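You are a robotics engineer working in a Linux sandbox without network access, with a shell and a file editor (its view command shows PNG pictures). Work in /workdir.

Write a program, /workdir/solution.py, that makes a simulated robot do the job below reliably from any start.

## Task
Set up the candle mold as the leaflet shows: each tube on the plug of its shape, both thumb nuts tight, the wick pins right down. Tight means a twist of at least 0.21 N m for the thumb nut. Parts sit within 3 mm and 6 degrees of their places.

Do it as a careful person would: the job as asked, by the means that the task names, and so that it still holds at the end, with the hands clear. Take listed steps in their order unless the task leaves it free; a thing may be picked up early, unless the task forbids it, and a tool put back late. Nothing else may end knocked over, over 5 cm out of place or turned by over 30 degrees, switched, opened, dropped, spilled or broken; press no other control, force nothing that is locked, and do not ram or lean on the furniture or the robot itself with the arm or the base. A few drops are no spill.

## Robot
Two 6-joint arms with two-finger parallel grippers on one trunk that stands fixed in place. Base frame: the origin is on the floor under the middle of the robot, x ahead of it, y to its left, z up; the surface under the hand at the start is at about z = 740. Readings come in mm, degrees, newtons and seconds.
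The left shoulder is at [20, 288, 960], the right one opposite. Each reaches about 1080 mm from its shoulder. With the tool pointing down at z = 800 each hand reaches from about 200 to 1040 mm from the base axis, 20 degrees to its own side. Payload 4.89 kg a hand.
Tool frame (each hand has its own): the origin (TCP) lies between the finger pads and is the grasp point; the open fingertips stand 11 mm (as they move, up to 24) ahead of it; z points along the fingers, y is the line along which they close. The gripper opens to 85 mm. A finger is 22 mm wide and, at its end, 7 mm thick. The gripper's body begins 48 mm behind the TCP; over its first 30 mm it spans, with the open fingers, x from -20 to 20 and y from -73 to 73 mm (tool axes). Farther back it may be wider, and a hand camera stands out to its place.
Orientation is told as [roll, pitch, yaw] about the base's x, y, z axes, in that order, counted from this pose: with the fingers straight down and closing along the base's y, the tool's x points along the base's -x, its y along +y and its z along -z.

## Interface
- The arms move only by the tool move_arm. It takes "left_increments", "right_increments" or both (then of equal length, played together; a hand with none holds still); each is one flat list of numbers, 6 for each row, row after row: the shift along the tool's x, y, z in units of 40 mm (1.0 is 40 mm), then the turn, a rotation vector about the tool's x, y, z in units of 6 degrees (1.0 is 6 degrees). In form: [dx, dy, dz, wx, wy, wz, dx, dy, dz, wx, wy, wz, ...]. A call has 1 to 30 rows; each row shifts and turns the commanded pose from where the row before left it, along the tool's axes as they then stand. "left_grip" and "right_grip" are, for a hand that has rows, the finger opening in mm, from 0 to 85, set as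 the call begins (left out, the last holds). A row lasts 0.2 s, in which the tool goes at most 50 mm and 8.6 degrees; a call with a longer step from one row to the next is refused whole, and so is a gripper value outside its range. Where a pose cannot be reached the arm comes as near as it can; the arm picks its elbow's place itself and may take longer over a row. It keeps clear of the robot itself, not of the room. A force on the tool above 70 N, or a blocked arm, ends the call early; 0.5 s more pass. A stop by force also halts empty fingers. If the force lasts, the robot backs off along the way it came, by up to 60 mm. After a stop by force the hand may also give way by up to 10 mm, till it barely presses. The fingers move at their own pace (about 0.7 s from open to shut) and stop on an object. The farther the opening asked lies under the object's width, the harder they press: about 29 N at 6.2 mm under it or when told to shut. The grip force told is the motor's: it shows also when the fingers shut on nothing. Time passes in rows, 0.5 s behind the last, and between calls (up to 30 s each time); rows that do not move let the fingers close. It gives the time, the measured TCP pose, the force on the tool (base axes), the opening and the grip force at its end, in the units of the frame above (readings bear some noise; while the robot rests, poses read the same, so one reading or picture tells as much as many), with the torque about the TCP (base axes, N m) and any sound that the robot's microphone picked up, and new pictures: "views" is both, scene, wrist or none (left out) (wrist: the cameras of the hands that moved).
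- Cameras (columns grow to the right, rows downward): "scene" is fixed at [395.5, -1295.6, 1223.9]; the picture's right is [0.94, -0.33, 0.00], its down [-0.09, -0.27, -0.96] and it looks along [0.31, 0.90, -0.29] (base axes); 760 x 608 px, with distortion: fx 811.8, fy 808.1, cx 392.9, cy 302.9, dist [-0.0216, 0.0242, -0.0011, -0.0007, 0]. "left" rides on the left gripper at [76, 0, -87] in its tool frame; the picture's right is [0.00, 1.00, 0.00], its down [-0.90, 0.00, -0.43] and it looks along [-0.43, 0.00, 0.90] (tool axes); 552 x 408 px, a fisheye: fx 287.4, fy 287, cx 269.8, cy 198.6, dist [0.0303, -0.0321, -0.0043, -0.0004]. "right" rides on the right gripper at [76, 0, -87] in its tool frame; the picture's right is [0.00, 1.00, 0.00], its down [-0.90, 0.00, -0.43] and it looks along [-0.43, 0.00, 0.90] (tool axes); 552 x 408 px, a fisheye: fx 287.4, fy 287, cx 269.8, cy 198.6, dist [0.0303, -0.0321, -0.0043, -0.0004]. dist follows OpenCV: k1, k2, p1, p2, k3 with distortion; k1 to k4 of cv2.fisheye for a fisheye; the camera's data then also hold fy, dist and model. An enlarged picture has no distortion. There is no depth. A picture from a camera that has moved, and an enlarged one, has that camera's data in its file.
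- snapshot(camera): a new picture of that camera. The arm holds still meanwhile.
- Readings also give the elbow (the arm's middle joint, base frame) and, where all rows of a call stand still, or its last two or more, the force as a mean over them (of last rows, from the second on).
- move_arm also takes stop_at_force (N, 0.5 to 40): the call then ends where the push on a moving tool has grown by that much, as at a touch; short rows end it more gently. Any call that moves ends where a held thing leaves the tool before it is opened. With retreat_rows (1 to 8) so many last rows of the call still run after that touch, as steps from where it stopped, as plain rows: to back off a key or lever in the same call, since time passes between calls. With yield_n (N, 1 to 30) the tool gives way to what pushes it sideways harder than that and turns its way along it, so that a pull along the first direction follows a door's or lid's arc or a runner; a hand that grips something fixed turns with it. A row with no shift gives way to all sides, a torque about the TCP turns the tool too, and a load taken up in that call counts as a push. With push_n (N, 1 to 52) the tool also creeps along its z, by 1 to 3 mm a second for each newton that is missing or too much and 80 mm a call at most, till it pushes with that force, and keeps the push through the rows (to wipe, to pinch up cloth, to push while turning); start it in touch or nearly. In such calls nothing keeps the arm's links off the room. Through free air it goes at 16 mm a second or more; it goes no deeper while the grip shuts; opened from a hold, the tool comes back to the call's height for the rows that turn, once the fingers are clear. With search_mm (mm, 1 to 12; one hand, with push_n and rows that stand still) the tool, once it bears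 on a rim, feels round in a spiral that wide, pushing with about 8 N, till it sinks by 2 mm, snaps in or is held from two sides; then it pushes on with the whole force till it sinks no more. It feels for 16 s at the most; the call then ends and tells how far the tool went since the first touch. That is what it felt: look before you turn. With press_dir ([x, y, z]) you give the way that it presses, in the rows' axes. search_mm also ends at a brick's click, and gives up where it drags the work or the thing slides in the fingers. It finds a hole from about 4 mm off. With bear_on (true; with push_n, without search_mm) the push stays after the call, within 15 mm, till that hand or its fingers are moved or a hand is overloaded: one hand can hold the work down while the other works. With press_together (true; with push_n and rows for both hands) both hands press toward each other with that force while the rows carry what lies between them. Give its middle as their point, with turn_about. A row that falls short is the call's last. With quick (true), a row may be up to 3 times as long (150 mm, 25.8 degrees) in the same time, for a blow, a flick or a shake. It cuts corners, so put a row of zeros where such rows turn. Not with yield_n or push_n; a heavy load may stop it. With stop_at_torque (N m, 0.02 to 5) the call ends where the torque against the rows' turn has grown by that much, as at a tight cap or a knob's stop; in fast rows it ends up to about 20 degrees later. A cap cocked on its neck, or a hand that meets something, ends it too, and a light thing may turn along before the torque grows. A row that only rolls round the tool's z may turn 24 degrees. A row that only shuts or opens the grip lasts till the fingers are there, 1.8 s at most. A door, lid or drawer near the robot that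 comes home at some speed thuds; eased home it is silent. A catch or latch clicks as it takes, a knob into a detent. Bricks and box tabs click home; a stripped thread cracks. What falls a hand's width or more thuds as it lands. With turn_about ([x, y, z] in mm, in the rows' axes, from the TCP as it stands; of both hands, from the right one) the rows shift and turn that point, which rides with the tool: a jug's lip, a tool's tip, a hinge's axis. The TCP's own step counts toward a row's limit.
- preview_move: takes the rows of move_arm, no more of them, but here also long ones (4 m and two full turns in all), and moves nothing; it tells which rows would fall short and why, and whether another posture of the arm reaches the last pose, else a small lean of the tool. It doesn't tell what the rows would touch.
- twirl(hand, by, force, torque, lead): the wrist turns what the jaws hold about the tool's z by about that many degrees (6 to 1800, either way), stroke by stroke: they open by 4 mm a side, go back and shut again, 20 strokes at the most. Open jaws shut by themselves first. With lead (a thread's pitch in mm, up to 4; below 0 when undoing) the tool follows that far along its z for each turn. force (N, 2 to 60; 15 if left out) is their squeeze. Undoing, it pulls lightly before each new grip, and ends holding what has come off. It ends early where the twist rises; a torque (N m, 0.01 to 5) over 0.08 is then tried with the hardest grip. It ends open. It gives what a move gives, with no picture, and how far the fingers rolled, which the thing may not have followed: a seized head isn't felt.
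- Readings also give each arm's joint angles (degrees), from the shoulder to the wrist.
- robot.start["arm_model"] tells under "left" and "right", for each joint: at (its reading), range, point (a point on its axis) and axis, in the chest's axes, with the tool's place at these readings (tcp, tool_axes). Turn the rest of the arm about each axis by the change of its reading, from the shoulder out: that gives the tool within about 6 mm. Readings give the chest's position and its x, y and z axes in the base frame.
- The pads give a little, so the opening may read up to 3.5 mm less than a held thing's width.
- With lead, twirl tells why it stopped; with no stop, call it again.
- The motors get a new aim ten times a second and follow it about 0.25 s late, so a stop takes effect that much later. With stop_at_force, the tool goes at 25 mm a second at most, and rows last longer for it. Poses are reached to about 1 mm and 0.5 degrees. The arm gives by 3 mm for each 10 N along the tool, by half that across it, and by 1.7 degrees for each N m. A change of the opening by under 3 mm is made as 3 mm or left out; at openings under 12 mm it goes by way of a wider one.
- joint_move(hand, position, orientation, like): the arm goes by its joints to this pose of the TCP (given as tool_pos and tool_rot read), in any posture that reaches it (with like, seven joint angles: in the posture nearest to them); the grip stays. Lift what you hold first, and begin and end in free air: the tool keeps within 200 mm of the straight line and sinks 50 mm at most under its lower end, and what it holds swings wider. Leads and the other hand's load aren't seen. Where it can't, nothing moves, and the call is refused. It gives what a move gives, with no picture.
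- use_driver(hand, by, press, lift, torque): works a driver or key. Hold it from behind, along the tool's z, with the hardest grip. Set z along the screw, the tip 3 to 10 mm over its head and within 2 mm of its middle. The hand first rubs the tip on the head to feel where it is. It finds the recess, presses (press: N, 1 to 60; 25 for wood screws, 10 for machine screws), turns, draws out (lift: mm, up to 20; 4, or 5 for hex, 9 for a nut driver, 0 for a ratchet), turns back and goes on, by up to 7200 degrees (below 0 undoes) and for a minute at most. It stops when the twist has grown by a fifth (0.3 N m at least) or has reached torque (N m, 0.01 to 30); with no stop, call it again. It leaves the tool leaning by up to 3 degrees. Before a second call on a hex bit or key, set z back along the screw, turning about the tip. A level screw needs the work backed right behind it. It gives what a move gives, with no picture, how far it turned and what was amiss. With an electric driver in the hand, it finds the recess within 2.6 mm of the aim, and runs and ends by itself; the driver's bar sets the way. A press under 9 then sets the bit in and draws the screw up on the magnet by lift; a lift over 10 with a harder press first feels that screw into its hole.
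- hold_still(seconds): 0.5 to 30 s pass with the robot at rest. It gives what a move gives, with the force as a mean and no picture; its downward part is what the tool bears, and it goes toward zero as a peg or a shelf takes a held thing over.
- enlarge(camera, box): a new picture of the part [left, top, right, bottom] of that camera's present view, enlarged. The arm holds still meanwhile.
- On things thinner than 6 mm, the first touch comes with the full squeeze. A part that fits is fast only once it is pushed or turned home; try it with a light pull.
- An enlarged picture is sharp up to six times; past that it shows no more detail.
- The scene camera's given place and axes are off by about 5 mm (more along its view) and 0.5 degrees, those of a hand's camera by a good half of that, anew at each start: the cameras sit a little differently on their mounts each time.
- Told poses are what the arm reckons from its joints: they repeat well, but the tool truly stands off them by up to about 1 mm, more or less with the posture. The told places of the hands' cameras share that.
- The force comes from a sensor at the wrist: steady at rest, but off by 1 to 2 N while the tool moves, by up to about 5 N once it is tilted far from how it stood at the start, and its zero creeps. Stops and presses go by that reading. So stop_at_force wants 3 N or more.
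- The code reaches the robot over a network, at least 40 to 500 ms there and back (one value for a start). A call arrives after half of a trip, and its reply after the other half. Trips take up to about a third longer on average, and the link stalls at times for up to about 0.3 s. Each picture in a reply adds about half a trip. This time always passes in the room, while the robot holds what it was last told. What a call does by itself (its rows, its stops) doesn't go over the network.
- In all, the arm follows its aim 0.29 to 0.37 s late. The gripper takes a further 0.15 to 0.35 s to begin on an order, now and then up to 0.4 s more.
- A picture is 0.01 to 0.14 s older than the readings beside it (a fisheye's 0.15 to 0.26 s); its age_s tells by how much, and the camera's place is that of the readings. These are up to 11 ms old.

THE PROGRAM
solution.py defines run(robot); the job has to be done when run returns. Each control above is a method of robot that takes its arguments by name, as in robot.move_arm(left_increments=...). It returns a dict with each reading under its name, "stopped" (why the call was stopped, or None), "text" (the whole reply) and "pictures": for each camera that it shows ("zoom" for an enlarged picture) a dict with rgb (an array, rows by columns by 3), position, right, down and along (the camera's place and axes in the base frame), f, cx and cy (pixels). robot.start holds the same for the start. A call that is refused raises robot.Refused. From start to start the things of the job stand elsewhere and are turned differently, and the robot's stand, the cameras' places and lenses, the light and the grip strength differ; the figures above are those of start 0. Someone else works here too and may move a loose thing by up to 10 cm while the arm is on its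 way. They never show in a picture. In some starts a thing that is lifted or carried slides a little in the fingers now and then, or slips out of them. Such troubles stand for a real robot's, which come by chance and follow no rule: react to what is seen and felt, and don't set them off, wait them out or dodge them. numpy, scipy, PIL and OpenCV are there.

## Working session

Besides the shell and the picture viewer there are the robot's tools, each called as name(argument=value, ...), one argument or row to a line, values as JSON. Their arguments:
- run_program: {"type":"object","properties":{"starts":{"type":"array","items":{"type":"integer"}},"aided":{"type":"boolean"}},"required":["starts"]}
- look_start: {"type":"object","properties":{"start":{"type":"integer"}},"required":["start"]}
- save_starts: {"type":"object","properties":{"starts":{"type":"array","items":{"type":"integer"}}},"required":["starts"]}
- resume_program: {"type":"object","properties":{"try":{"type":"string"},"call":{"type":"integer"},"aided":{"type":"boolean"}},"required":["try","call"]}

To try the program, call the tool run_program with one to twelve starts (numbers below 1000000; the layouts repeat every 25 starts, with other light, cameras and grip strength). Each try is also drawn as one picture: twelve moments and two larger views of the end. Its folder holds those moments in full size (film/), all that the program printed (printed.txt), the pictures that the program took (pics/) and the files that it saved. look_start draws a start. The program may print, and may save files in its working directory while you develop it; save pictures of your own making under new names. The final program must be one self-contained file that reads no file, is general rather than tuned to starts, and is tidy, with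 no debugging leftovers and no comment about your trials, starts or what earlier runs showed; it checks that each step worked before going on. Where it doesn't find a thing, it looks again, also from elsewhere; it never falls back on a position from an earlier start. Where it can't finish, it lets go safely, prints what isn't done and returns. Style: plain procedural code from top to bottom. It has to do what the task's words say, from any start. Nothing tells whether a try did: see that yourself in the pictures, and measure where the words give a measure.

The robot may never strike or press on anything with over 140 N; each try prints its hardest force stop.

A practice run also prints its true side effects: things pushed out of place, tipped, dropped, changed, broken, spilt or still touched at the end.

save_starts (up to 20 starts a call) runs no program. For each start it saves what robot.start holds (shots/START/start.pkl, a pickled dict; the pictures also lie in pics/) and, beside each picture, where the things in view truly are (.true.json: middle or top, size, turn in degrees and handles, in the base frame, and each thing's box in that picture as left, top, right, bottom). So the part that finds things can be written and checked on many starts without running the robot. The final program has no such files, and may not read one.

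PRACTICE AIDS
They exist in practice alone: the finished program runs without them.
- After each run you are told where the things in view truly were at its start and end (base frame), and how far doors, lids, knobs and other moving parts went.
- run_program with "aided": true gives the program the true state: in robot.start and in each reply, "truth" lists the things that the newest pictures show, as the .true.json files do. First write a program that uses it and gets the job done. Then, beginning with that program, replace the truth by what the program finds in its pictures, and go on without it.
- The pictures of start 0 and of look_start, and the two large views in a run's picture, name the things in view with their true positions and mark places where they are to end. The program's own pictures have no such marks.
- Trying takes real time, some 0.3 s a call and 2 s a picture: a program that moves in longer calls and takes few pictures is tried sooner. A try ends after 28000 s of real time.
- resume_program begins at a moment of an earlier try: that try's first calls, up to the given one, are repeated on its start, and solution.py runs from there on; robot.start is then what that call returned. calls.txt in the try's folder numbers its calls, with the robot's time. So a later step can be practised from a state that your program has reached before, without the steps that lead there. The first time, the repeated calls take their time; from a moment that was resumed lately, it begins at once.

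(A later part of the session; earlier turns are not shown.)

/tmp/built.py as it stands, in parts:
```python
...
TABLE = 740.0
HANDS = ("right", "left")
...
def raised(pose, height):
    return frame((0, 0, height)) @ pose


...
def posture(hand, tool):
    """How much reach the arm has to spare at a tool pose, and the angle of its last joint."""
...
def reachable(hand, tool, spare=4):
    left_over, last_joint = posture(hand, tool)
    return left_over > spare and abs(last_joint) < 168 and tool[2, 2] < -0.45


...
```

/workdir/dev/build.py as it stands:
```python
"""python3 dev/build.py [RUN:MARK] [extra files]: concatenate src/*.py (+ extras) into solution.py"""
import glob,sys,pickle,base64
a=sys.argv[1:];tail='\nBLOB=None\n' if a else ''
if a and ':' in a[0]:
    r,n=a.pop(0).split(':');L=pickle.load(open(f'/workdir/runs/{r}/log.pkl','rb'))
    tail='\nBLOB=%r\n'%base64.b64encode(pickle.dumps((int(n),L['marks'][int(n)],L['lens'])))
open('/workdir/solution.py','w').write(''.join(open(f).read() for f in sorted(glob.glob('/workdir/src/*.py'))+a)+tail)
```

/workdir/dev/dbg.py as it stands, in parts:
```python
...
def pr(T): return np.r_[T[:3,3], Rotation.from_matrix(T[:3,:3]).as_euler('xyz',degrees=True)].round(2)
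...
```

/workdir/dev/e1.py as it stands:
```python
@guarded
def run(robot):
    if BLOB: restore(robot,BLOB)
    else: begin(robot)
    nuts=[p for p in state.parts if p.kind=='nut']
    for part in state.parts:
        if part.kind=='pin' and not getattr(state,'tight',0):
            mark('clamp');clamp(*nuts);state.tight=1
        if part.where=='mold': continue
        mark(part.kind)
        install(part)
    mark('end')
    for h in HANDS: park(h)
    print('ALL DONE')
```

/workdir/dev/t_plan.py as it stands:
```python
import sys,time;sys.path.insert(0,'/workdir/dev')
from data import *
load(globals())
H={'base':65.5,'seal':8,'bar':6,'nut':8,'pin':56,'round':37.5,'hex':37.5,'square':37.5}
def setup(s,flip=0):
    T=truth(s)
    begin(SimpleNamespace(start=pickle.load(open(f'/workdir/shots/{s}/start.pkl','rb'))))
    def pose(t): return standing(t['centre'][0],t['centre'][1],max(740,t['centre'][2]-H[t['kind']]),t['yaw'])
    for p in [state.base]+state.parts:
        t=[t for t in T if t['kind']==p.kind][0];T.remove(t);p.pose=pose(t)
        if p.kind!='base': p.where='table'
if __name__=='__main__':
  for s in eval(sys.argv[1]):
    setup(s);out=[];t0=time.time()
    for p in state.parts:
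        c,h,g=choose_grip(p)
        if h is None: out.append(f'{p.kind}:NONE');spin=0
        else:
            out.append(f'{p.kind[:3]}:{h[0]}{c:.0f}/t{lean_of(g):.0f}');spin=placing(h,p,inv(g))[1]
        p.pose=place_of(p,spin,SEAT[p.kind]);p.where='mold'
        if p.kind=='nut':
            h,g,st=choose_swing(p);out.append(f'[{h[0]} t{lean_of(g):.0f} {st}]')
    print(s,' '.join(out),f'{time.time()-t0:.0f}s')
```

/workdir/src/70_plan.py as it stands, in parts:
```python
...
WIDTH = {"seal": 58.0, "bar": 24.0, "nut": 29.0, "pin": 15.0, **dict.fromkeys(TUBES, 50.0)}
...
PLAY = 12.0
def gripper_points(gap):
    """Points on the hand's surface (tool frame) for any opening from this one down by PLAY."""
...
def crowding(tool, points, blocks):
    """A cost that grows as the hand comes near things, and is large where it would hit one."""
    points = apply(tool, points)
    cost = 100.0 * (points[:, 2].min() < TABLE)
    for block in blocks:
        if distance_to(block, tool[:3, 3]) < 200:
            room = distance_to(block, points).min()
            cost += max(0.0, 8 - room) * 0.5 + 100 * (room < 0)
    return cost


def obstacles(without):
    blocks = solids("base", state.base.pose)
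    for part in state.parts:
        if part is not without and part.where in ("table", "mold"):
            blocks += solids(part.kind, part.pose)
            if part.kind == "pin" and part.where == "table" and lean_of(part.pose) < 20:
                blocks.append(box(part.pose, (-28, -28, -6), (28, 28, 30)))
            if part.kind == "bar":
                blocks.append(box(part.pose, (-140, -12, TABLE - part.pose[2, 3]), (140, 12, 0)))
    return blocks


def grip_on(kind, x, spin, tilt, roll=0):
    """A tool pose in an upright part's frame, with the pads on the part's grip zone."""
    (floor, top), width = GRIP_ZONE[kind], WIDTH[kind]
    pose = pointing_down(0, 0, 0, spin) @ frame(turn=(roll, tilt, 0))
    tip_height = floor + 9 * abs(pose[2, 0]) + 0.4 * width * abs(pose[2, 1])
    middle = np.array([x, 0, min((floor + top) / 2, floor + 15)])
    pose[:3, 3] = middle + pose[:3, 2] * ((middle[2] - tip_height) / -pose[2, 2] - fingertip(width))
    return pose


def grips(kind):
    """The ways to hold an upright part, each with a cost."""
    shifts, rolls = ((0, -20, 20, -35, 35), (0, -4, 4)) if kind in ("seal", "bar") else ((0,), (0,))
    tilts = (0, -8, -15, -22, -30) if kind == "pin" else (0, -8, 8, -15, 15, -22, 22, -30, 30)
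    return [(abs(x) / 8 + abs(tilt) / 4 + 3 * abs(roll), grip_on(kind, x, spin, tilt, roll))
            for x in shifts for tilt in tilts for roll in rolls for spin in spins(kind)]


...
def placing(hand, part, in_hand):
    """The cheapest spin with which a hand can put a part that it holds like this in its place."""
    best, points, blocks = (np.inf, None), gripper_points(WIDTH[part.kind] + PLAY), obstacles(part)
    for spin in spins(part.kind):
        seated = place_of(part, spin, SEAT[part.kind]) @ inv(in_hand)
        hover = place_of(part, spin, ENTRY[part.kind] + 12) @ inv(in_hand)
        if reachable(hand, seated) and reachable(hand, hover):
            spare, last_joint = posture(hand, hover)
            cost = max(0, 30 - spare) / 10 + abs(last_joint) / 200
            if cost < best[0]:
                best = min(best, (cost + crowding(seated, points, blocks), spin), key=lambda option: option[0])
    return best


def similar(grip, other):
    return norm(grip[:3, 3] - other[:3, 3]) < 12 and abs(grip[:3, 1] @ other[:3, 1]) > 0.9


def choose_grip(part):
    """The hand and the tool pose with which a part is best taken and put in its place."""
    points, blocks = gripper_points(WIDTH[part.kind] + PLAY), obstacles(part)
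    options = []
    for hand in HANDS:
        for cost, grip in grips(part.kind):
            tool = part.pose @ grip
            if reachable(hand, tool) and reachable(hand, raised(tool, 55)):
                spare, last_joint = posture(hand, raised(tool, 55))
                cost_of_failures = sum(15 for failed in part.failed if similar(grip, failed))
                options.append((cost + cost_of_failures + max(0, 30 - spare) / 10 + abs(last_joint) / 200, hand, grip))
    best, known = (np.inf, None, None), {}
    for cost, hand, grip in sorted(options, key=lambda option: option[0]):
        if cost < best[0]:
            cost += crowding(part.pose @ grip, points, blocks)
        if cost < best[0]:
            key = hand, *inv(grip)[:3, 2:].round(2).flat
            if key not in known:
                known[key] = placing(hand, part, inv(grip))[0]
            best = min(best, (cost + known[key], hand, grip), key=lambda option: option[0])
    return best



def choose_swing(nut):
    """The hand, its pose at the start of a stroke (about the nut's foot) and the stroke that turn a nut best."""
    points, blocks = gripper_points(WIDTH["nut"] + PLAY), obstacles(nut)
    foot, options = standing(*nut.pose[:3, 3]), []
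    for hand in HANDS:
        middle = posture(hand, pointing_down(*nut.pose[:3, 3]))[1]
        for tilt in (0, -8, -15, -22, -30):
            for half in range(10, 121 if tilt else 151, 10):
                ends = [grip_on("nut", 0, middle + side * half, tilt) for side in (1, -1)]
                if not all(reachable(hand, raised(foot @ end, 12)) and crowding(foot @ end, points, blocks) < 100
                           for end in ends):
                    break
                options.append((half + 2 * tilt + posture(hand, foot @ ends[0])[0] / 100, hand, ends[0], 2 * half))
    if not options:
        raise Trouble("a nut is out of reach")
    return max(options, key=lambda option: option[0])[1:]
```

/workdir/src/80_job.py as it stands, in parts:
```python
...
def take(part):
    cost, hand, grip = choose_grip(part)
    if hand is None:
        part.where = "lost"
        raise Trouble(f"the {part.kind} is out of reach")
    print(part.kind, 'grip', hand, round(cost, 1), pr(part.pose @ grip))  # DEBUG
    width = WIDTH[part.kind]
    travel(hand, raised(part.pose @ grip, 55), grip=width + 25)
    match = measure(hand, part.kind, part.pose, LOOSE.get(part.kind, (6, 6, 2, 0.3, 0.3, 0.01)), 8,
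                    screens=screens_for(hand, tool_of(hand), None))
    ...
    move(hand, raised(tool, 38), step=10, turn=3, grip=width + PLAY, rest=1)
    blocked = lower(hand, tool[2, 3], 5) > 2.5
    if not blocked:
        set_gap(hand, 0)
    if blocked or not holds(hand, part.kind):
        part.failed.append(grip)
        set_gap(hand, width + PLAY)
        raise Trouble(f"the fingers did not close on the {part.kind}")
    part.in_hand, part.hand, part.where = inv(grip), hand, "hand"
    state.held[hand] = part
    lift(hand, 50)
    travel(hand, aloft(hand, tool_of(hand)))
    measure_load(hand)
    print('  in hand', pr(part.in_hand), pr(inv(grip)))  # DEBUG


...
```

```bash
cd /workdir; python3 - <<'E'
p='src/70_plan.py';s=open(p).read()
s=s.replace('0.4 * width * abs(pose[2, 1])','0.3 * width * abs(pose[2, 1])')
s=s.replace('''"""The ways to hold an upright part, each with a cost."""''','''"""The ways to take an upright part: a cost, the tool's pose, and the part's pose once it is square in the pads."""''')
s=s.replace('''    return [(abs(x) / 8 + abs(tilt) / 4 + 3 * abs(roll), grip_on(kind, x, spin, tilt, roll))
''','''    return [(abs(x) / 8 + abs(tilt) / 4 + 3 * abs(roll), grip_on(kind, x, spin, tilt, roll),
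             inv(grip_on(kind, x, spin, tilt)))
''')
s=s.replace('(points[:, 2].min() < TABLE)','(points[:, 2].min() < TABLE - 2)')
a=s.index('def choose_grip(');b=s.index('def choose_swing(')
s=s[:a]+'''def choose_grip(part):
    """The best way to take a part and put it in its place: cost, hand, tool pose and the part's pose in the hand."""
    points, blocks = gripper_points(WIDTH[part.kind] + PLAY), obstacles(part)
    options = []
    for cost, grip, in_hand in grips(part.kind):
        cost += sum(15 for failed in part.failed if similar(grip, failed))
        for hand in HANDS:
            tool = part.pose @ grip
            if reachable(hand, tool) and reachable(hand, raised(tool, 55), 1):
                options.append((cost + strain(hand, raised(tool, 55)), hand, grip, in_hand))
    best, known = (np.inf, None, None, None), {}
    for cost, hand, grip, in_hand in sorted(options, key=lambda option: option[0]):
        if cost < best[0]:
            cost += crowding(part.pose @ grip, points, blocks)
        if cost < best[0]:
            key = hand, *in_hand[:3, 2:].round(2).flat
            if key not in known:
                known[key] = placing(hand, part, in_hand)[0]
            best = min(best, (cost + known[key], hand, grip, in_hand), key=lambda option: option[0])
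    return best


'''+s[b:]
s=s.replace('''            spare, last_joint = posture(hand, hover)
            cost = max(0, 30 - spare) / 10 + abs(last_joint) / 200
''','''            cost = strain(hand, hover)
''')
s=s.replace('''def obstacles(''','''def strain(hand, tool):
    """A cost that grows as the arm nears the end of its reach or of its last joint."""
    spare, last_joint = posture(hand, tool)
    return max(0, 30 - spare) / 10 + abs(last_joint) / 200


def obstacles(''')
s=s.replace('options.append((half + 2 * tilt + posture(hand, foot @ ends[0])[0] / 100, hand, ends[0], 2 * half))','options.append((half + tilt + (hand == nut.hand) - strain(hand, foot @ ends[0]), hand, ends[0], 2 * half))')
open(p,'w').write(s)
p='src/80_job.py';s=open(p).read()
s=s.replace('cost, hand, grip = choose_grip(part)','cost, hand, grip, in_hand = choose_grip(part)').replace('= inv(grip), hand, "hand"','= in_hand, hand, "hand"').replace('pr(inv(grip)))  # DEBUG','pr(in_hand))  # DEBUG')
open(p,'w').write(s)
p='dev/t_plan.py';s=open(p).read()
s=s.replace('c,h,g=choose_grip(p)','c,h,g,ih=choose_grip(p);p.hand=h').replace('placing(h,p,inv(g))','placing(h,p,ih)')
open(p,'w').write(s)
E
python3 dev/t_plan.py "[9,15,4,20,7]"; python3 dev/build.py dev/dbg.py dev/e1.py
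```

```text
9 sea:r18/t4 rou:l0/t0 hex:l3/t8 squ:l1/t0 bar:r3/t0 nut:r0/t0 [r t0 300] nut:r2/t8 [r t0 300] pin:r5/t8 pin:r3/t0 pin:r3/t0 2s
15 sea:r4/t0 rou:l0/t0 hex:l0/t0 squ:l2/t8 bar:r3/t0 nut:r0/t0 [r t0 300] nut:r4/t15 [r t30 120] pin:r5/t8 pin:r3/t0 pin:r6/t8 1s
4 sea:r8/t0 rou:l0/t0 hex:l0/t0 squ:l0/t0 bar:r3/t0 nut:r2/t0 [r t0 300] nut:l0/t0 [l t0 300] pin:r4/t0 pin:r3/t0 pin:r3/t0 1s
20 sea:r6/t0 rou:l0/t0 hex:r1/t0 squ:r4/t8 bar:r3/t0 nut:r0/t0 [r t0 300] nut:r0/t0 [r t0 300] pin:r4/t0 pin:r3/t0 pin:r3/t0 2s
7 sea:r4/t0 rou:l0/t0 hex:l1/t0 squ:l6/t22 bar:r3/t0 nut:r1/t0 [r t0 300] nut:r0/t0 [r t0 300] pin:r3/t0 pin:r3/t0 pin:r3/t0 1s
```

run_program(
  starts=[0,4,9,15],
)

```text
start 0: the program ran to its end; ended at 761 s after 390 calls; force stops 0; side effects: none; picture: runs/020_start0/film.png
truly, at the start (base frame, mm): mold base middle [763.0, -26.0, 805.0], turned -79.0 degrees; mold seal middle [802.0, -381.0, 762.0], turned -4.0 degrees; round mold tube middle [939.0, 239.0, 777.0], turned -18.0 degrees; hexagonal mold tube middle [778.0, 198.0, 777.0], turned -79.0 degrees; square mold tube middle [944.0, 67.0, 777.0], turned 3.0 degrees; clamp bar middle [826.0, -479.0, 760.0], turned 174.0 degrees; wick pin middle [903.0, -157.0, 802.0], turned -67.0 degrees; wick pin middle [921.0, -206.0, 802.0], turned -67.0 degrees; wick pin middle [942.0, -250.0, 802.0], turned -67.0 degrees; thumb nut middle [705.0, -246.0, 748.0], turned -55.0 degrees; thumb nut middle [802.0, -221.0, 748.0], turned -92.0 degrees; parts rest middle [800.0, -413.0, 747.0], turned -4.0 degrees
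truly, at the end (base frame, mm): mold base middle [763.0, -26.0, 805.0], turned -79.0 degrees; mold seal middle [763.0, -27.0, 764.0], turned 101.0 degrees; round mold tube middle [776.0, -95.0, 801.0], turned -53.0 degrees; hexagonal mold tube middle [763.0, -27.0, 801.0], turned -139.0 degrees; square mold tube middle [750.0, 42.0, 801.0], turned -79.0 degrees; clamp bar middle [763.0, -27.0, 845.0], turned -79.0 degrees; wick pin middle [777.0, -95.0, 814.0], turned -70.0 degrees; wick pin middle [764.0, -27.0, 814.0], turned -43.0 degrees; wick pin middle [751.0, 42.0, 814.0], turned -12.0 degrees; thumb nut middle [786.0, -149.0, 859.0], turned -160.0 degrees; thumb nut middle [739.0, 96.0, 860.0], turned 152.0 degrees
.66  747.08    0.43   -0.07   -0.  ] d [ 0.41  0.97  1.34  0.44 -0.03 -0.  ]
    t696 move_arm right {'right_grip': 0.0} [921.0, -206.4, 867.8] F [0.9, -0.4, 1.2] M [0.04, 0.1, 0.0] gap 14.7 28.2 
    fit#177 whole pin pics[76] share 0.85 n 43 [ 932.03 -203.45  888.45    1.47   -5.36    0.28] d [ 2.32 -0.45 -0.9   0.17 -1.56  0.01]
  in hand [  -2.32   -0.45  121.1  -179.83    1.56  179.99] [  0.    0.  120.2 180.    0.  180. ]
    fit#178 bar pics[77] share 0.59 n 73 [764.02 -27.29 839.8   -0.06  -0.09 -79.48] d [ 0.23 -0.28 -0.29 -0.    0.02 -0.04]
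    fit#179 whole pin pics[78] share 0.76 n 39 [789.04 -15.45 860.12  -0.02   0.29  25.32] d [-0.21 -0.02 -0.37  0.01  0.15  0.  ]
  hover [  0.25   0.27 117.82   0.05   0.21 104.79]
  touch [ -0.06   0.6   17.82   0.05   0.21 104.79]
    t720 move_arm right {'right_grip': 27.0} [765.5, -25.9, 878.4] F [0.7, -0.1, 0.7] M [0.02, 0.08, -0.01] gap 27.5 0.0 
    fit#180 pin pics[79] share 0.67 n 64 [763.98 -27.4  760.57   0.04   0.17  25.52] d [0.03 0.01 1.77 0.11 0.09 0.  ]
== mark 368 pin t=722 real=951
pin grip right 3.8 [ 903.28 -156.13  865.84  179.99   -0.07 -165.  ]
    fit#181 pin pics[80] share 0.74 n 71 [ 904.53 -159.64  747.4    -1.7    -0.25    0.  ] d [ 1.39 -3.49  1.75 -1.69 -0.32  0.  ]
    t731 move_arm right {'right_grip': 0.0} [904.4, -155.2, 867.8] F [0.8, -0.3, 0.6] M [0.03, 0.05, -0.01] gap 14.7 28.7 
    fit#182 whole pin pics[81] share 0.75 n 38 [ 911.1  -157.76  888.91   -0.5    -3.3     0.07] d [-1.75 -0.53 -0.38  0.18  0.71  0.01]
  in hand [   1.82   -0.06  120.58 -179.82   -0.71 -165.01] [   0.    -0.   120.2 -180.     0.  -165. ]
    fit#183 bar pics[82] share 0.62 n 65 [764.85 -26.59 839.56  -0.06  -0.08 -79.47] d [-0.53  0.95 -0.24 -0.    0.01  0.  ]
    fit#184 whole pin pics[83] share 0.75 n 38 [803.86 -90.04 859.43   0.04   0.42  -4.19] d [-0.19 -0.15 -0.19  0.07  0.07  0.  ]
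  hover [ 69.54   0.2  118.88   0.04  -0.06  75.28]
    t752 move_arm right {'stop_at_force': 5} [777.8, -94.1, 879.8] F [0.4, -0.6, 1.6] M [0.05, 0.05, -0.01] gap 14.7 29.2 stopped in row 11 (right hand): the force on the tool changed by as much as was asked; the commanded pose now 
  touch [69.85 -0.08 18.38  0.04 -0.06 75.28]
    t754 move_arm right {'right_grip': 27.0} [777.8, -94.1, 879.8] F [0.8, -0.4, 0.9] M [0.06, 0.09, 0.0] gap 27.5 0.0 
    fit#185 pin pics[84] share 0.66 n 63 [777.47 -95.4  759.92  -0.14  -0.14  -4.47] d [-0.12  0.13  1.27 -0.05 -0.18  0.  ]
== mark 388 end t=756 real=977
ALL DONE

start 4: the program ran to its end; ended at 1431 s after 695 calls; force stops 0; side effects: mould pin0 is still touched; picture: runs/020_start4/film.png
truly, at the start (base frame, mm): mold base middle [743.0, -44.0, 805.0], turned -178.0 degrees; mold seal middle [805.0, -359.0, 759.0], turned -13.0 degrees; round mold tube middle [882.0, 203.0, 777.0], turned -90.0 degrees; hexagonal mold tube middle [756.0, 241.0, 777.0], turned -9.0 degrees; square mold tube middle [796.0, 125.0, 777.0], turned -156.0 degrees; clamp bar middle [799.0, -455.0, 760.0], turned -175.0 degrees; wick pin middle [910.0, -161.0, 802.0], turned -87.0 degrees; wick pin middle [910.0, -212.0, 802.0], turned -88.0 degrees; wick pin middle [914.0, -260.0, 802.0], turned -88.0 degrees; thumb nut middle [811.0, -317.0, 748.0], turned -100.0 degrees; thumb nut middle [721.0, -148.0, 748.0], turned -92.0 degrees
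truly, at the end (base frame, mm): mold base middle [743.0, -44.0, 805.0], turned -178.0 degrees; mold seal middle [743.0, -43.0, 764.0], turned 2.0 degrees; round mold tube middle [673.0, -46.0, 801.0], turned -117.0 degrees; hexagonal mold tube middle [743.0, -43.0, 801.0], turned 2.0 degrees; square mold tube middle [812.0, -41.0, 801.0], turned -178.0 degrees; clamp bar middle [743.0, -43.0, 845.0], turned -178.0 degrees; wick pin middle [398.0, -479.0, 1013.0], turned -104.0 degrees; wick pin middle [910.0, -212.0, 802.0], turned -88.0 degrees; wick pin middle [674.0, -46.0, 814.0], turned -72.0 degrees; thumb nut middle [868.0, -39.0, 859.0], turned -147.0 degrees; thumb nut middle [618.0, -48.0, 859.0], turned -89.0 degrees; mold leaflet middle [1071.0, 74.0, 873.0], turned -89.0 degrees
 pin pics[117] share 0.76 n 42 [699.62 -56.94 859.01   0.06   0.16  17.3 ] d [ 0.01 -0.05 -0.7  -0.12  0.14 -0.  ]
  hover [-69.61  -0.03 118.98  -0.14   0.15  15.04]
    t1081 move_arm left {'stop_at_force': 5} [673.7, -46.3, 880.4] F [0.9, 0.2, 0.6] M [-0.07, 0.1, -0.02] gap 14.3 38.1 stopped in row 11 (left hand): the force on the tool changed by as much as was asked; the commanded pose now l
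  touch [-70.65  -0.52  19.08  -0.14   0.29  15.04]
    t1082 move_arm left {'left_grip': 27.0} [673.6, -46.3, 880.4] F [0.8, 0.7, 0.4] M [-0.1, 0.12, -0.02] gap 27.3 0.1 
    fit#324 pin pics[118] share 0.59 n 56 [674.65 -44.28 760.08   0.18  -0.19  17.26] d [-0.12 -0.06  1.75  0.05 -0.13 -0.  ]
== mark 564 pin t=1084 real=1222
pin grip right 4.4 [ 910.31 -158.28  865.9  -179.91   -0.13 -165.  ]
    fit#325 pin pics[119] share 0.74 n 71 [ 910.32 -161.37  747.69   -1.2     0.1    -0.  ] d [ 0.22 -2.85  1.98 -1.08 -0.    0.  ]
    t1101 move_arm right {'right_grip': 0.0} [910.6, -159.4, 868.2] F [-0.3, 0.1, 0.1] M [-0.03, -0.07, 0.03] gap 14.3 38.0 
    fit#326 whole pin pics[120] share 0.83 n 41 [ 924.5  -156.1   888.51    1.25   -6.67    0.28] d [-1.78 -0.05 -0.26  0.11  1.   -0.  ]
  in hand [   1.73    0.41  120.46 -179.89   -1.   -165.  ] [   0.    -0.   120.2 -180.     0.  -165. ]
    fit#327 bar pics[121] share 0.42 n 46 [743.29 -42.64 839.82   0.13  -0.03   2.3 ] d [-1.42 -0.97  0.46 -0.01 -0.    0.03]
  TROUBLE the bar is not where it was seen
  TROUBLE the base is not to be seen
  TROUBLE the base is not to be seen
    fit#351 bar pics[140] share 0.43 n 46 [744.51 -42.69 837.9   -0.04   0.13   2.25] d [-0.25  0.94 -0.06 -0.   -0.01 -0.11]
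  TROUBLE the bar is not where it was seen
    fit#367 bar pics[147] share 0.42 n 46 [742.91 -42.56 839.76  -0.3   -0.14   2.36] d [-0.23 -4.17  1.74 -0.01 -0.01 -0.11]
  TROUBLE the bar is not where it was seen
    fit#381 bar pics[154] share 0.41 n 46 [743.88 -42.8  838.47   0.04   0.01   2.27] d [-0.43 -0.05 -0.18 -0.    0.01 -0.13]
  TROUBLE the bar is not where it was seen
  TROUBLE the base is not to be seen
  TROUBLE the base is not to be seen
Traceback (most recent call last):
  File "solution.py", line 1185, in run
    try: f(Counting(robot))
         ~^^^^^^^^^^^^^^^^^
  File "solution.py", line 1199, in run
    install(part)
    ~~~~~~~^^^^^^
  File "solution.py", line 1057, in install
    raise Trouble(f"the {part.kind} could not be put in its place")
<run_path>.Trouble: the pin could not be put in its place

start 9: the program ran to its end; ended at 882 s after 405 calls; force stops 0; side effects: none; picture: runs/020_start9/film.png
truly, at the start (base frame, mm): mold base middle [696.0, -105.0, 805.0], turned -16.0 degrees; mold seal middle [991.0, -417.0, 748.0], turned 91.0 degrees; round mold tube middle [827.0, 287.0, 777.0], turned -155.0 degrees; hexagonal mold tube middle [909.0, 50.0, 777.0], turned -95.0 degrees; square mold tube middle [914.0, 158.0, 777.0], turned -63.0 degrees; clamp bar middle [625.0, -383.0, 746.0], turned -107.0 degrees; wick pin middle [920.0, -178.0, 802.0], turned -92.0 degrees; wick pin middle [917.0, -229.0, 802.0], turned -92.0 degrees; wick pin middle [917.0, -278.0, 802.0], turned -92.0 degrees; thumb nut middle [744.0, -295.0, 748.0], turned 29.0 degrees; thumb nut middle [856.0, -251.0, 748.0], turned 16.0 degrees; parts rest middle [850.0, -455.0, 747.0], turned 0.0 degrees
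truly, at the end (base frame, mm): mold base middle [696.0, -105.0, 805.0], turned -16.0 degrees; mold seal middle [696.0, -105.0, 764.0], turned 164.0 degrees; round mold tube middle [764.0, -124.0, 801.0], turned 173.0 degrees; hexagonal mold tube middle [696.0, -105.0, 801.0], turned -76.0 degrees; square mold tube middle [629.0, -86.0, 801.0], turned -106.0 degrees; clamp bar middle [696.0, -105.0, 845.0], turned 164.0 degrees; wick pin middle [697.0, -105.0, 814.0], turned -78.0 degrees; wick pin middle [763.0, -125.0, 814.0], turned -78.0 degrees; wick pin middle [629.0, -86.0, 814.0], turned -77.0 degrees; thumb nut middle [816.0, -139.0, 859.0], turned -41.0 degrees; thumb nut middle [575.0, -72.0, 859.0], turned 85.0 degrees
   -1.96    1.2    -0.15] d [-2.58 -0.66  0.16 -0.67  1.2  -0.04]
  in hand [  17.01   -0.66  119.86  179.32   -9.2  -179.96] [ 14.47   0.   120.37 180.    -8.   180.  ]
    fit#184 bar pics[83] share 0.54 n 59 [ 696.23 -104.27  839.76    0.07    0.18  -15.73] d [-0.03  0.01  0.23 -0.    0.    0.01]
    fit#185 whole pin pics[84] share 0.82 n 42 [723.48 -96.96 860.05   0.27  -0.05  14.21] d [-0.41  0.12 -0.12  0.05  0.05  0.01]
  hover [ -0.32  -0.06 119.37  -0.27   0.23  29.98]
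    t834 move_arm right {'stop_at_force': 5} [694.6, -105.2, 880.3] F [-0.4, 0.0, 0.9] M [-0.03, 0.0, -0.01] gap 14.9 38.2 stopped in row 11 (right hand): the force on the tool changed by as much as was asked; the commanded pose now 
  touch [ 0.02 -0.22 18.37 -0.27  0.13 29.98]
    t836 move_arm right {'right_grip': 27.0} [694.6, -105.2, 880.3] F [-0.1, 0.1, 0.2] M [-0.01, -0.01, 0.0] gap 27.5 0.0 
    fit#186 pin pics[85] share 0.49 n 47 [ 696.   -104.1   760.24    0.11    0.14   14.27] d [-0.    0.01  1.48 -0.03  0.01 -0.  ]
== mark 384 pin t=838 real=1029
pin grip right 3.1 [ 915.45 -227.66  865.96 -179.97    0.06 -180.  ]
    fit#187 pin pics[86] share 0.79 n 76 [ 915.93 -228.04  746.67   -0.2    -0.15    0.  ] d [ 0.35 -0.31  0.92 -0.17 -0.09  0.  ]
    t849 move_arm right {'right_grip': 0.0} [916.0, -227.6, 867.5] F [0.3, 0.0, -0.1] M [-0.02, 0.06, 0.01] gap 14.9 37.6 
    fit#188 whole pin pics[87] share 0.88 n 45 [ 925.71 -226.22  888.8     0.32   -5.12   -0.22] d [ 2.24 -0.46 -0.3  -0.38 -1.42 -0.  ]
  in hand [  -2.24   -0.46  120.5   179.62    1.42 -180.  ] [  0.    0.  120.2 180.    0.  180. ]
    fit#189 bar pics[88] share 0.72 n 65 [ 696.17 -104.38  839.45    0.06    0.19  -15.68] d [-0.03 -0.13 -0.31 -0.    0.    0.06]
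    fit#190 whole pin pics[89] share 0.80 n 41 [ 790.63 -116.6   858.69    0.23    0.1    14.28] d [ 0.01  0.57  0.1   0.11  0.02 -0.01]
  hover [ 69.91  -0.4  119.26   0.08  -0.03  29.96]
    t872 move_arm right {'stop_at_force': 5} [764.1, -124.8, 879.1] F [0.2, -0.3, 0.9] M [0.09, 0.02, 0.0] gap 14.9 37.9 stopped in row 11 (right hand): the force on the tool changed by as much as was asked; the commanded pose now 
  touch [69.7  -0.66 18.47  0.18 -0.03 29.96]
    t874 move_arm right {'right_grip': 27.0} [764.1, -124.7, 879.1] F [0.2, -0.2, -0.2] M [0.02, 0.03, 0.0] gap 27.5 0.1 
    fit#191 pin pics[90] share 0.60 n 58 [ 763.19 -123.35  759.48    0.45   -0.16   14.32] d [-0.19 -0.17  1.25  0.3  -0.29 -0.  ]
== mark 403 end t=876 real=1056
ALL DONE

start 15: the program ran to its end; ended at 439 s after 163 calls; force stops 0; side effects: none; picture: runs/020_start15/film.png
truly, at the start (base frame, mm): mold base middle [799.0, -15.0, 805.0], turned -6.0 degrees; mold seal middle [924.0, -380.0, 762.0], turned -6.0 degrees; round mold tube middle [805.0, 234.0, 777.0], turned -96.0 degrees; hexagonal mold tube middle [724.0, 149.0, 777.0], turned -71.0 degrees; square mold tube middle [884.0, 127.0, 777.0], turned -166.0 degrees; clamp bar middle [812.0, -493.0, 746.0], turned 14.0 degrees; wick pin middle [931.0, -160.0, 802.0], turned -109.0 degrees; wick pin middle [913.0, -208.0, 802.0], turned -109.0 degrees; wick pin middle [899.0, -255.0, 802.0], turned -109.0 degrees; thumb nut middle [706.0, -197.0, 748.0], turned 143.0 degrees; thumb nut middle [785.0, -168.0, 748.0], turned 6.0 degrees; parts rest middle [873.0, -403.0, 747.0], turned 2.0 degrees; pin block middle [914.0, -209.0, 758.0], turned -109.0 degrees
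truly, at the end (base frame, mm): mold base middle [799.0, -15.0, 805.0], turned -6.0 degrees; mold seal middle [800.0, -16.0, 841.0], turned -6.0 degrees; round mold tube middle [805.0, 234.0, 777.0], turned -96.0 degrees; hexagonal mold tube middle [724.0, 149.0, 777.0], turned -71.0 degrees; square mold tube middle [884.0, 127.0, 777.0], turned -166.0 degrees; clamp bar middle [812.0, -493.0, 746.0], turned 14.0 degrees; wick pin middle [931.0, -160.0, 802.0], turned -109.0 degrees; wick pin middle [913.0, -208.0, 802.0], turned -109.0 degrees; wick pin middle [899.0, -255.0, 802.0], turned -109.0 degrees; thumb nut middle [706.0, -197.0, 748.0], turned 143.0 degrees; thumb nut middle [785.0, -168.0, 748.0], turned 6.0 degrees
== mark 0 seal t=0 real=0
    fit#6 base pics[8, 9, 10, 11] share 0.85 n 794 [800.53 -16.4  740.     0.05   0.05  -5.57] d [ 1.8  -2.59 -0.    0.05  0.05  0.04]
    fit#7 base pics[12, 13, 14, 15] share 0.83 n 783 [798.36 -15.75 740.    -0.07   0.08  -5.54] d [-2.22  0.44 -0.   -0.07  0.08  0.03]
seal grip right 3.5 [ 923.72 -380.25  773.42 -179.91   -0.08  173.69]
    fit#117 seal pics[16] share 0.88 n 305 [ 922.45 -380.44  754.74   -0.17   -0.05   -6.21] d [-1.21 -0.3   2.01 -0.08 -0.13  0.1 ]
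    t110 move_arm right {'right_grip': 0.0} [922.6, -380.7, 776.7] F [-0.4, -0.2, 2.5] M [0.04, -0.01, 0.0] gap 43.9 32.2 
    fit#118 seal pics[17] share 0.84 n 161 [ 922.18 -380.98  892.08   -0.04    0.07   -6.23] d [-0.01 -0.41 -1.52 -0.14  0.37  0.07]
  in hand [  0.01  -0.31  22.22 179.86  -0.37 179.93] [  0.    0.   20.7 180.    0.  180. ]
    fit#119 base pics[18] share 0.86 n 81 [798.13 -15.06 739.94   0.1    0.02  -5.48] d [-0.29  0.66 -0.06  0.17 -0.06  0.06]
    fit#120 seal pics[19] share 0.70 n 136 [798.4  -15.28 875.41   0.19  -0.03  -5.36] d [ 0.08  0.04 -3.37  0.02  0.2  -0.03]
  hover [  0.43   0.03 138.97  -0.02  -0.05   0.12]
    t129 move_arm right {'stop_at_force': 5} [798.3, -14.9, 897.0] F [0.1, -0.6, -2.2] M [0.09, 0.01, 0.0] gap 39.6 27.4 stopped in row 2 (right hand): the force on the tool changed by as much as was asked; the commanded pose now l
    t132 move_arm right {'push_n': 9, 'yield_n': 2} [798.3, -15.0, 840.2] F [-0.2, -0.7, -1.5] M [0.1, 0.01, 0.03] gap 40.8 33.0 
  touch [ 0.4   0.02 74.67 -0.02  0.05  0.02]
  TROUBLE the seal did not go down
  TROUBLE the base is not to be seen
  TROUBLE the base is not to be seen
  TROUBLE the base is not to be seen
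  TROUBLE the base is not to be seen
Traceback (most recent call last):
  File "solution.py", line 1185, in run
    try: f(Counting(robot))
         ~^^^^^^^^^^^^^^^^^
  File "solution.py", line 1199, in run
    install(part)
    ~~~~~~~^^^^^^
  File "solution.py", line 1057, in install
    raise Trouble(f"the {part.kind} could not be put in its place")
<run_path>.Trouble: the seal could not be put in its place
```

```bash
cd /workdir; for d in runs/020_*; do echo "#### $d"; grep -E "mark|TROUBLE|Error|Trouble|ALL DONE" $d/printed.txt | cut -c1-160; done
```

```text
#### runs/020_start0
== mark 0 seal t=0 real=0
  TROUBLE the seal did not go down
== mark 68 round t=162 real=200
== mark 89 hex t=206 real=260
== mark 110 square t=244 real=308
== mark 130 bar t=282 real=350
== mark 159 nut t=331 real=401
== mark 180 nut t=368 real=443
== mark 204 clamp t=407 real=483
== mark 330 pin t=650 real=889
== mark 349 pin t=686 real=922
== mark 368 pin t=722 real=951
== mark 388 end t=756 real=977
ALL DONE
#### runs/020_start15
== mark 0 seal t=0 real=0
  TROUBLE the seal did not go down
  TROUBLE the base is not to be seen
  TROUBLE the base is not to be seen
  TROUBLE the base is not to be seen
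  TROUBLE the base is not to be seen
    raise Trouble(f"the {part.kind} could not be put in its place")
<run_path>.Trouble: the seal could not be put in its place
#### runs/020_start4
== mark 0 seal t=0 real=0
  TROUBLE the seal is not in the fingers as it should be
  TROUBLE the seal did not go down
  TROUBLE the seal did not go down
  TROUBLE the seal did not go down
  TROUBLE the seal did not go down
  TROUBLE the seal did not go down
== mark 148 round t=314 real=392
== mark 173 hex t=362 real=443
== mark 193 square t=401 real=485
  TROUBLE the square does not sit in its place
  TROUBLE the square does not sit in its place
  TROUBLE the square did not go down
  TROUBLE the square does not sit in its place
  TROUBLE the square does not sit in its place
== mark 324 bar t=630 real=794
== mark 348 nut t=670 real=842
== mark 370 nut t=711 real=882
== mark 389 clamp t=748 real=913
== mark 524 pin t=1011 real=1166
  TROUBLE the pin does not sit in its place
== mark 564 pin t=1084 real=1222
  TROUBLE the bar is not where it was seen
  TROUBLE the base is not to be seen
  TROUBLE the base is not to be seen
  TROUBLE the bar is not where it was seen
  TROUBLE the bar is not where it was seen
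  TROUBLE the bar is not where it was seen
  TROUBLE the base is not to be seen
  TROUBLE the base is not to be seen
    raise Trouble(f"the {part.kind} could not be put in its place")
<run_path>.Trouble: the pin could not be put in its place
#### runs/020_start9
== mark 0 seal t=0 real=0
  TROUBLE the seal did not go down
== mark 68 round t=173 real=206
  TROUBLE the round does not sit in its place
== mark 114 hex t=277 real=341
== mark 134 square t=325 real=389
== mark 153 bar t=366 real=432
== mark 173 nut t=409 real=472
== mark 193 nut t=447 real=508
== mark 211 clamp t=482 real=548
== mark 346 pin t=760 real=973
== mark 365 pin t=799 real=1001
== mark 384 pin t=838 real=1029
== mark 403 end t=876 real=1056
ALL DONE
```

```bash
cd /workdir; for s in 0 9; do echo "### $s"; sed -n '/mark 0 seal/,/mark .* round/p' runs/020_start$s/printed.txt | grep -v "base pics" | cut -c1-210; done; echo; sed -n '/mark .* round/,/mark .* hex/p' runs/020_start9/printed.txt | cut -c1-200
```

```text
### 0
== mark 0 seal t=0 real=0
seal grip right 3.8 [ 804.18 -381.19  774.26 -179.15   -0.14  175.32]
    fit#117 seal pics[16] share 0.87 n 299 [ 803.09 -381.89  754.76   -0.05   -0.21   -4.65] d [-0.98 -0.49  1.19  0.8  -0.35  0.03]
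    t116 move_arm right {'right_grip': 0.0} [803.7, -381.8, 775.9] F [-0.8, -0.1, 3.5] M [0.1, 0.29, 0.03] gap 44.3 26.3 
    fit#118 seal pics[17] share 0.79 n 151 [ 802.96 -382.13  893.77   -0.03    0.11   -4.75] d [-0.76 -0.86 -0.23  0.08  0.31 -0.16]
  in hand [   0.76   -0.65   20.93 -179.93   -0.31 -179.85] [  0.    0.   20.7 180.    0.  180. ]
    fit#120 seal pics[19] share 0.64 n 121 [764.2  -28.33 878.6   -0.14   0.01 100.53] d [-0.9  -0.09  0.03  0.09  0.1  -0.01]
  hover [  0.27   0.14 138.75   0.09   0.03 179.93]
    t134 move_arm right {'stop_at_force': 5} [762.9, -25.6, 891.4] F [0.1, 0.1, -1.5] M [-0.01, 0.0, 0.02] gap 54.0 30.1 stopped in row 2 (right hand): the force on the tool changed by as much as was asked; the
    t138 move_arm right {'push_n': 9, 'yield_n': 2} [762.7, -25.4, 841.8] F [-0.1, -0.5, -1.2] M [0.07, -0.05, 0.0] gap 58.0 28.5 
  touch [   0.16   -0.05   80.86    0.39    0.43 -179.97]
  TROUBLE the seal did not go down
    fit#122 seal pics[21] share 0.66 n 136 [763.69 -27.22 880.4   -0.56  -0.3  100.66] d [-0.31  0.16  1.8  -0.12 -0.2   0.02]
  hover [   0.49    0.05  139.2    -0.31   -0.21 -179.96]
    t159 move_arm right {'stop_at_force': 5} [762.6, -25.8, 775.9] F [0.5, 0.2, -1.0] M [-0.02, 0.06, 0.02] gap 58.0 28.4 stopped in row 13 (right hand): the force on the tool changed by as much as was asked; t
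  touch [   0.78   -0.52   16.8    -0.31   -0.21 -179.96]
    t160 move_arm right {'right_grip': 70.0} [762.6, -25.8, 776.1] F [0.3, -0.1, 0.5] M [0.01, 0.02, 0.01] gap 70.3 0.1 
    fit#123 seal pics[22] share 0.77 n 246 [764.04 -27.51 757.13  -0.06  -0.06 100.66] d [-0.93  0.19  1.13  0.19  0.03  0.05]
== mark 68 round t=162 real=200
### 9
== mark 0 seal t=0 real=0
seal grip right 18.5 [ 990.15 -415.68  761.65  176.78   -0.26   90.61]
    fit#117 seal pics[16] share 0.87 n 296 [ 990.7  -416.39  740.6    -0.08   -0.09   90.66] d [-0.81  0.38  0.83 -0.86  0.16  0.05]
    t122 move_arm right {'right_grip': 0.0} [988.8, -416.7, 763.7] F [-0.5, 0.1, 3.0] M [-0.06, -0.03, -0.03] gap 44.0 33.6 
    fit#118 seal pics[17] share 0.76 n 142 [ 991.69 -416.26  893.45   -4.45    0.22   90.59] d [-0.23  0.81 -2.81  4.01  0.32  0.04]
  in hand [  -0.23   -0.61   23.51 -176.15   -0.32   -0.04] [  0.   -0.   20.7 180.    0.   -0. ]
    fit#120 seal pics[19] share 0.68 n 128 [ 696.17 -104.18  879.28   -0.07    0.03  164.63] d [-0.14 -0.64 -0.14  0.4   0.01  0.01]
  hover [  -0.13   -0.42  138.87    0.12    0.01 -179.96]
    t143 move_arm right {'stop_at_force': 5} [695.1, -106.6, 894.6] F [0.8, 0.0, -1.2] M [0.0, 0.08, 0.01] gap 56.4 38.2 stopped in row 2 (right hand): the force on the tool changed by as much as was asked; the
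    t147 move_arm right {'push_n': 9, 'yield_n': 2} [695.3, -105.2, 868.4] F [-1.3, -1.3, 8.4] M [0.02, 0.69, 0.2] gap 58.1 37.6 
  touch [  0.04   0.84 104.77   0.32   0.41 179.95]
  TROUBLE the seal did not go down
    fit#122 seal pics[21] share 0.71 n 145 [ 695.82 -104.19  882.71   -0.79   -0.37  165.06] d [ 0.28  0.13  2.83 -0.62 -0.31  0.03]
  hover [  -0.01   -0.44  139.31    0.14   -0.03 -179.99]
    t170 move_arm right {'stop_at_force': 5} [695.7, -105.7, 777.6] F [-0.1, 0.0, -1.3] M [0.0, -0.06, -0.02] gap 58.1 37.9 stopped in row 13 (right hand): the force on the tool changed by as much as was asked;
  touch [   0.17   -0.13   16.71    0.14   -0.03 -179.99]
    t171 move_arm right {'right_grip': 70.0} [695.8, -105.7, 777.7] F [-0.1, 0.0, 0.3] M [0.0, -0.04, -0.02] gap 70.5 0.1 
    fit#123 seal pics[22] share 0.73 n 234 [ 696.56 -104.33  756.72   -0.09    0.01  164.55] d [-0.57 -0.13  0.64  0.15 -0.04 -0.  ]
== mark 68 round t=173 real=206

== mark 68 round t=173 real=206
round grip left 0.3 [ 826.15  286.62  806.05 -179.91   -0.    180.  ]
    fit#124 round pics[23] share 0.88 n 156 [826.11 286.04 740.83  -0.03  -0.04   0.  ] d [-0.04 -0.48  0.98  0.06 -0.05 -0.  ]
    t194 move_arm left {'left_grip': 0.0} [826.7, 286.3, 806.8] F [0.3, -0.6, 0.5] M [0.05, 0.05, 0.01] gap 49.1 37.4 
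    fit#125 round pics[24] share 0.96 n 79 [826.13 284.97 889.19   0.06  -0.1    0.41] d [-0.61 -1.07 -0.   -0.24  0.1   0.01]
  in hand [  0.61  -1.07  66.2  179.76  -0.1  179.99] [  0.    0.   66.2 180.    0.  180. ]
    fit#126 base pics[25] share 0.87 n 124 [ 693.91 -103.74  743.77    0.18   -0.09  -15.5 ] d [-2.15 -0.06  3.68 -0.06 -0.04 -0.05]
    fit#127 round pics[26] share 0.96 n 76 [ 761.75 -122.99  784.04    0.12   -0.05  -30.49] d [ 0.59 -0.53  0.05  0.06  0.04  0.  ]
  hover [ 69.63  -0.26  39.56  -0.07  -0.01 -15.  ]
    t218 move_arm left {'stop_at_force': 5} [761.7, -121.2, 836.2] F [0.1, -0.2, -0.7] M [0.03, 0.04, -0.01] gap 49.1 37.6 stopped in row 2 (left hand): the force on the tool changed by as much as was
    t222 move_arm left {'push_n': 9, 'yield_n': 2} [762.6, -122.6, 830.7] F [1.7, -1.6, 7.2] M [0.11, 0.04, -0.01] gap 49.1 37.7 
  touch [ 70.59  -0.88  20.66  -0.07   0.49 -15.  ]
    t225 move_arm left {'left_grip': 62.0} [762.7, -122.6, 830.7] F [0.3, -0.5, 0.0] M [0.06, 0.05, -0.01] gap 62.4 0.1 
    fit#128 round pics[27] share 0.87 n 156 [ 761.71 -123.62  764.75    0.05    0.01  -30.5 ] d [ 0.92 -0.77 -3.13 -0.15  0.05 -0.  ]
  TROUBLE the round does not sit in its place
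round grip right 0.0 [ 761.7  -123.68  830.95  179.96    0.02 -165.5 ]
    fit#129 round pics[28] share 0.90 n 146 [ 762.51 -121.74  764.66    0.05    0.01  -30.5 ] d [-0.27  2.03 -0.09  0.01  0.    0.  ]
    t252 move_arm right {'right_grip': 0.0} [763.2, -122.1, 831.1] F [0.1, 0.1, 0.3] M [-0.02, 0.01, -0.01] gap 49.1 37.2 
    fit#130 round pics[29] share 0.74 n 53 [ 762.29 -121.43  888.2     0.02   -0.01  -30.51] d [-0.86  0.43 -0.8   0.16 -0.01 -0.01]
  in hand [   0.3     0.92   67.   -179.84    0.01 -134.99] [   0.    -0.    66.2 -180.     0.  -135. ]
    fit#131 base pics[30] share 0.95 n 152 [ 696.2  -103.86  740.02    0.13   -0.05  -15.48] d [ 2.23  0.48 -3.75 -0.05  0.04  0.02]
    fit#132 round pics[31] share 0.87 n 60 [ 763.16 -122.54  780.43   -0.09   -0.1   -30.51] d [-0.27 -0.26  0.43 -0.04 -0.02 -0.  ]
  hover [ 70.12  -0.19  40.25  -0.23  -0.09 -15.03]
    t273 move_arm right {'stop_at_force': 5} [764.2, -123.1, 831.3] F [-0.7, 0.2, 0.4] M [0.0, -0.04, 0.01] gap 49.1 36.6 stopped in row 2 (right hand): the force on the tool changed by as much as was
  touch [ 69.66  -0.14  24.65  -0.23  -0.09 -15.03]
    t274 move_arm right {'right_grip': 62.0} [764.2, -123.0, 831.3] F [-0.1, -0.1, -0.1] M [0.01, -0.02, 0.0] gap 62.4 0.0 
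    fit#133 round pics[32] share 0.86 n 152 [ 763.94 -122.78  764.75    0.11    0.03  -30.48] d [ 0.37  0.    0.66 -0.03  0.05 -0.  ]
== mark 114 hex t=277 real=341
```

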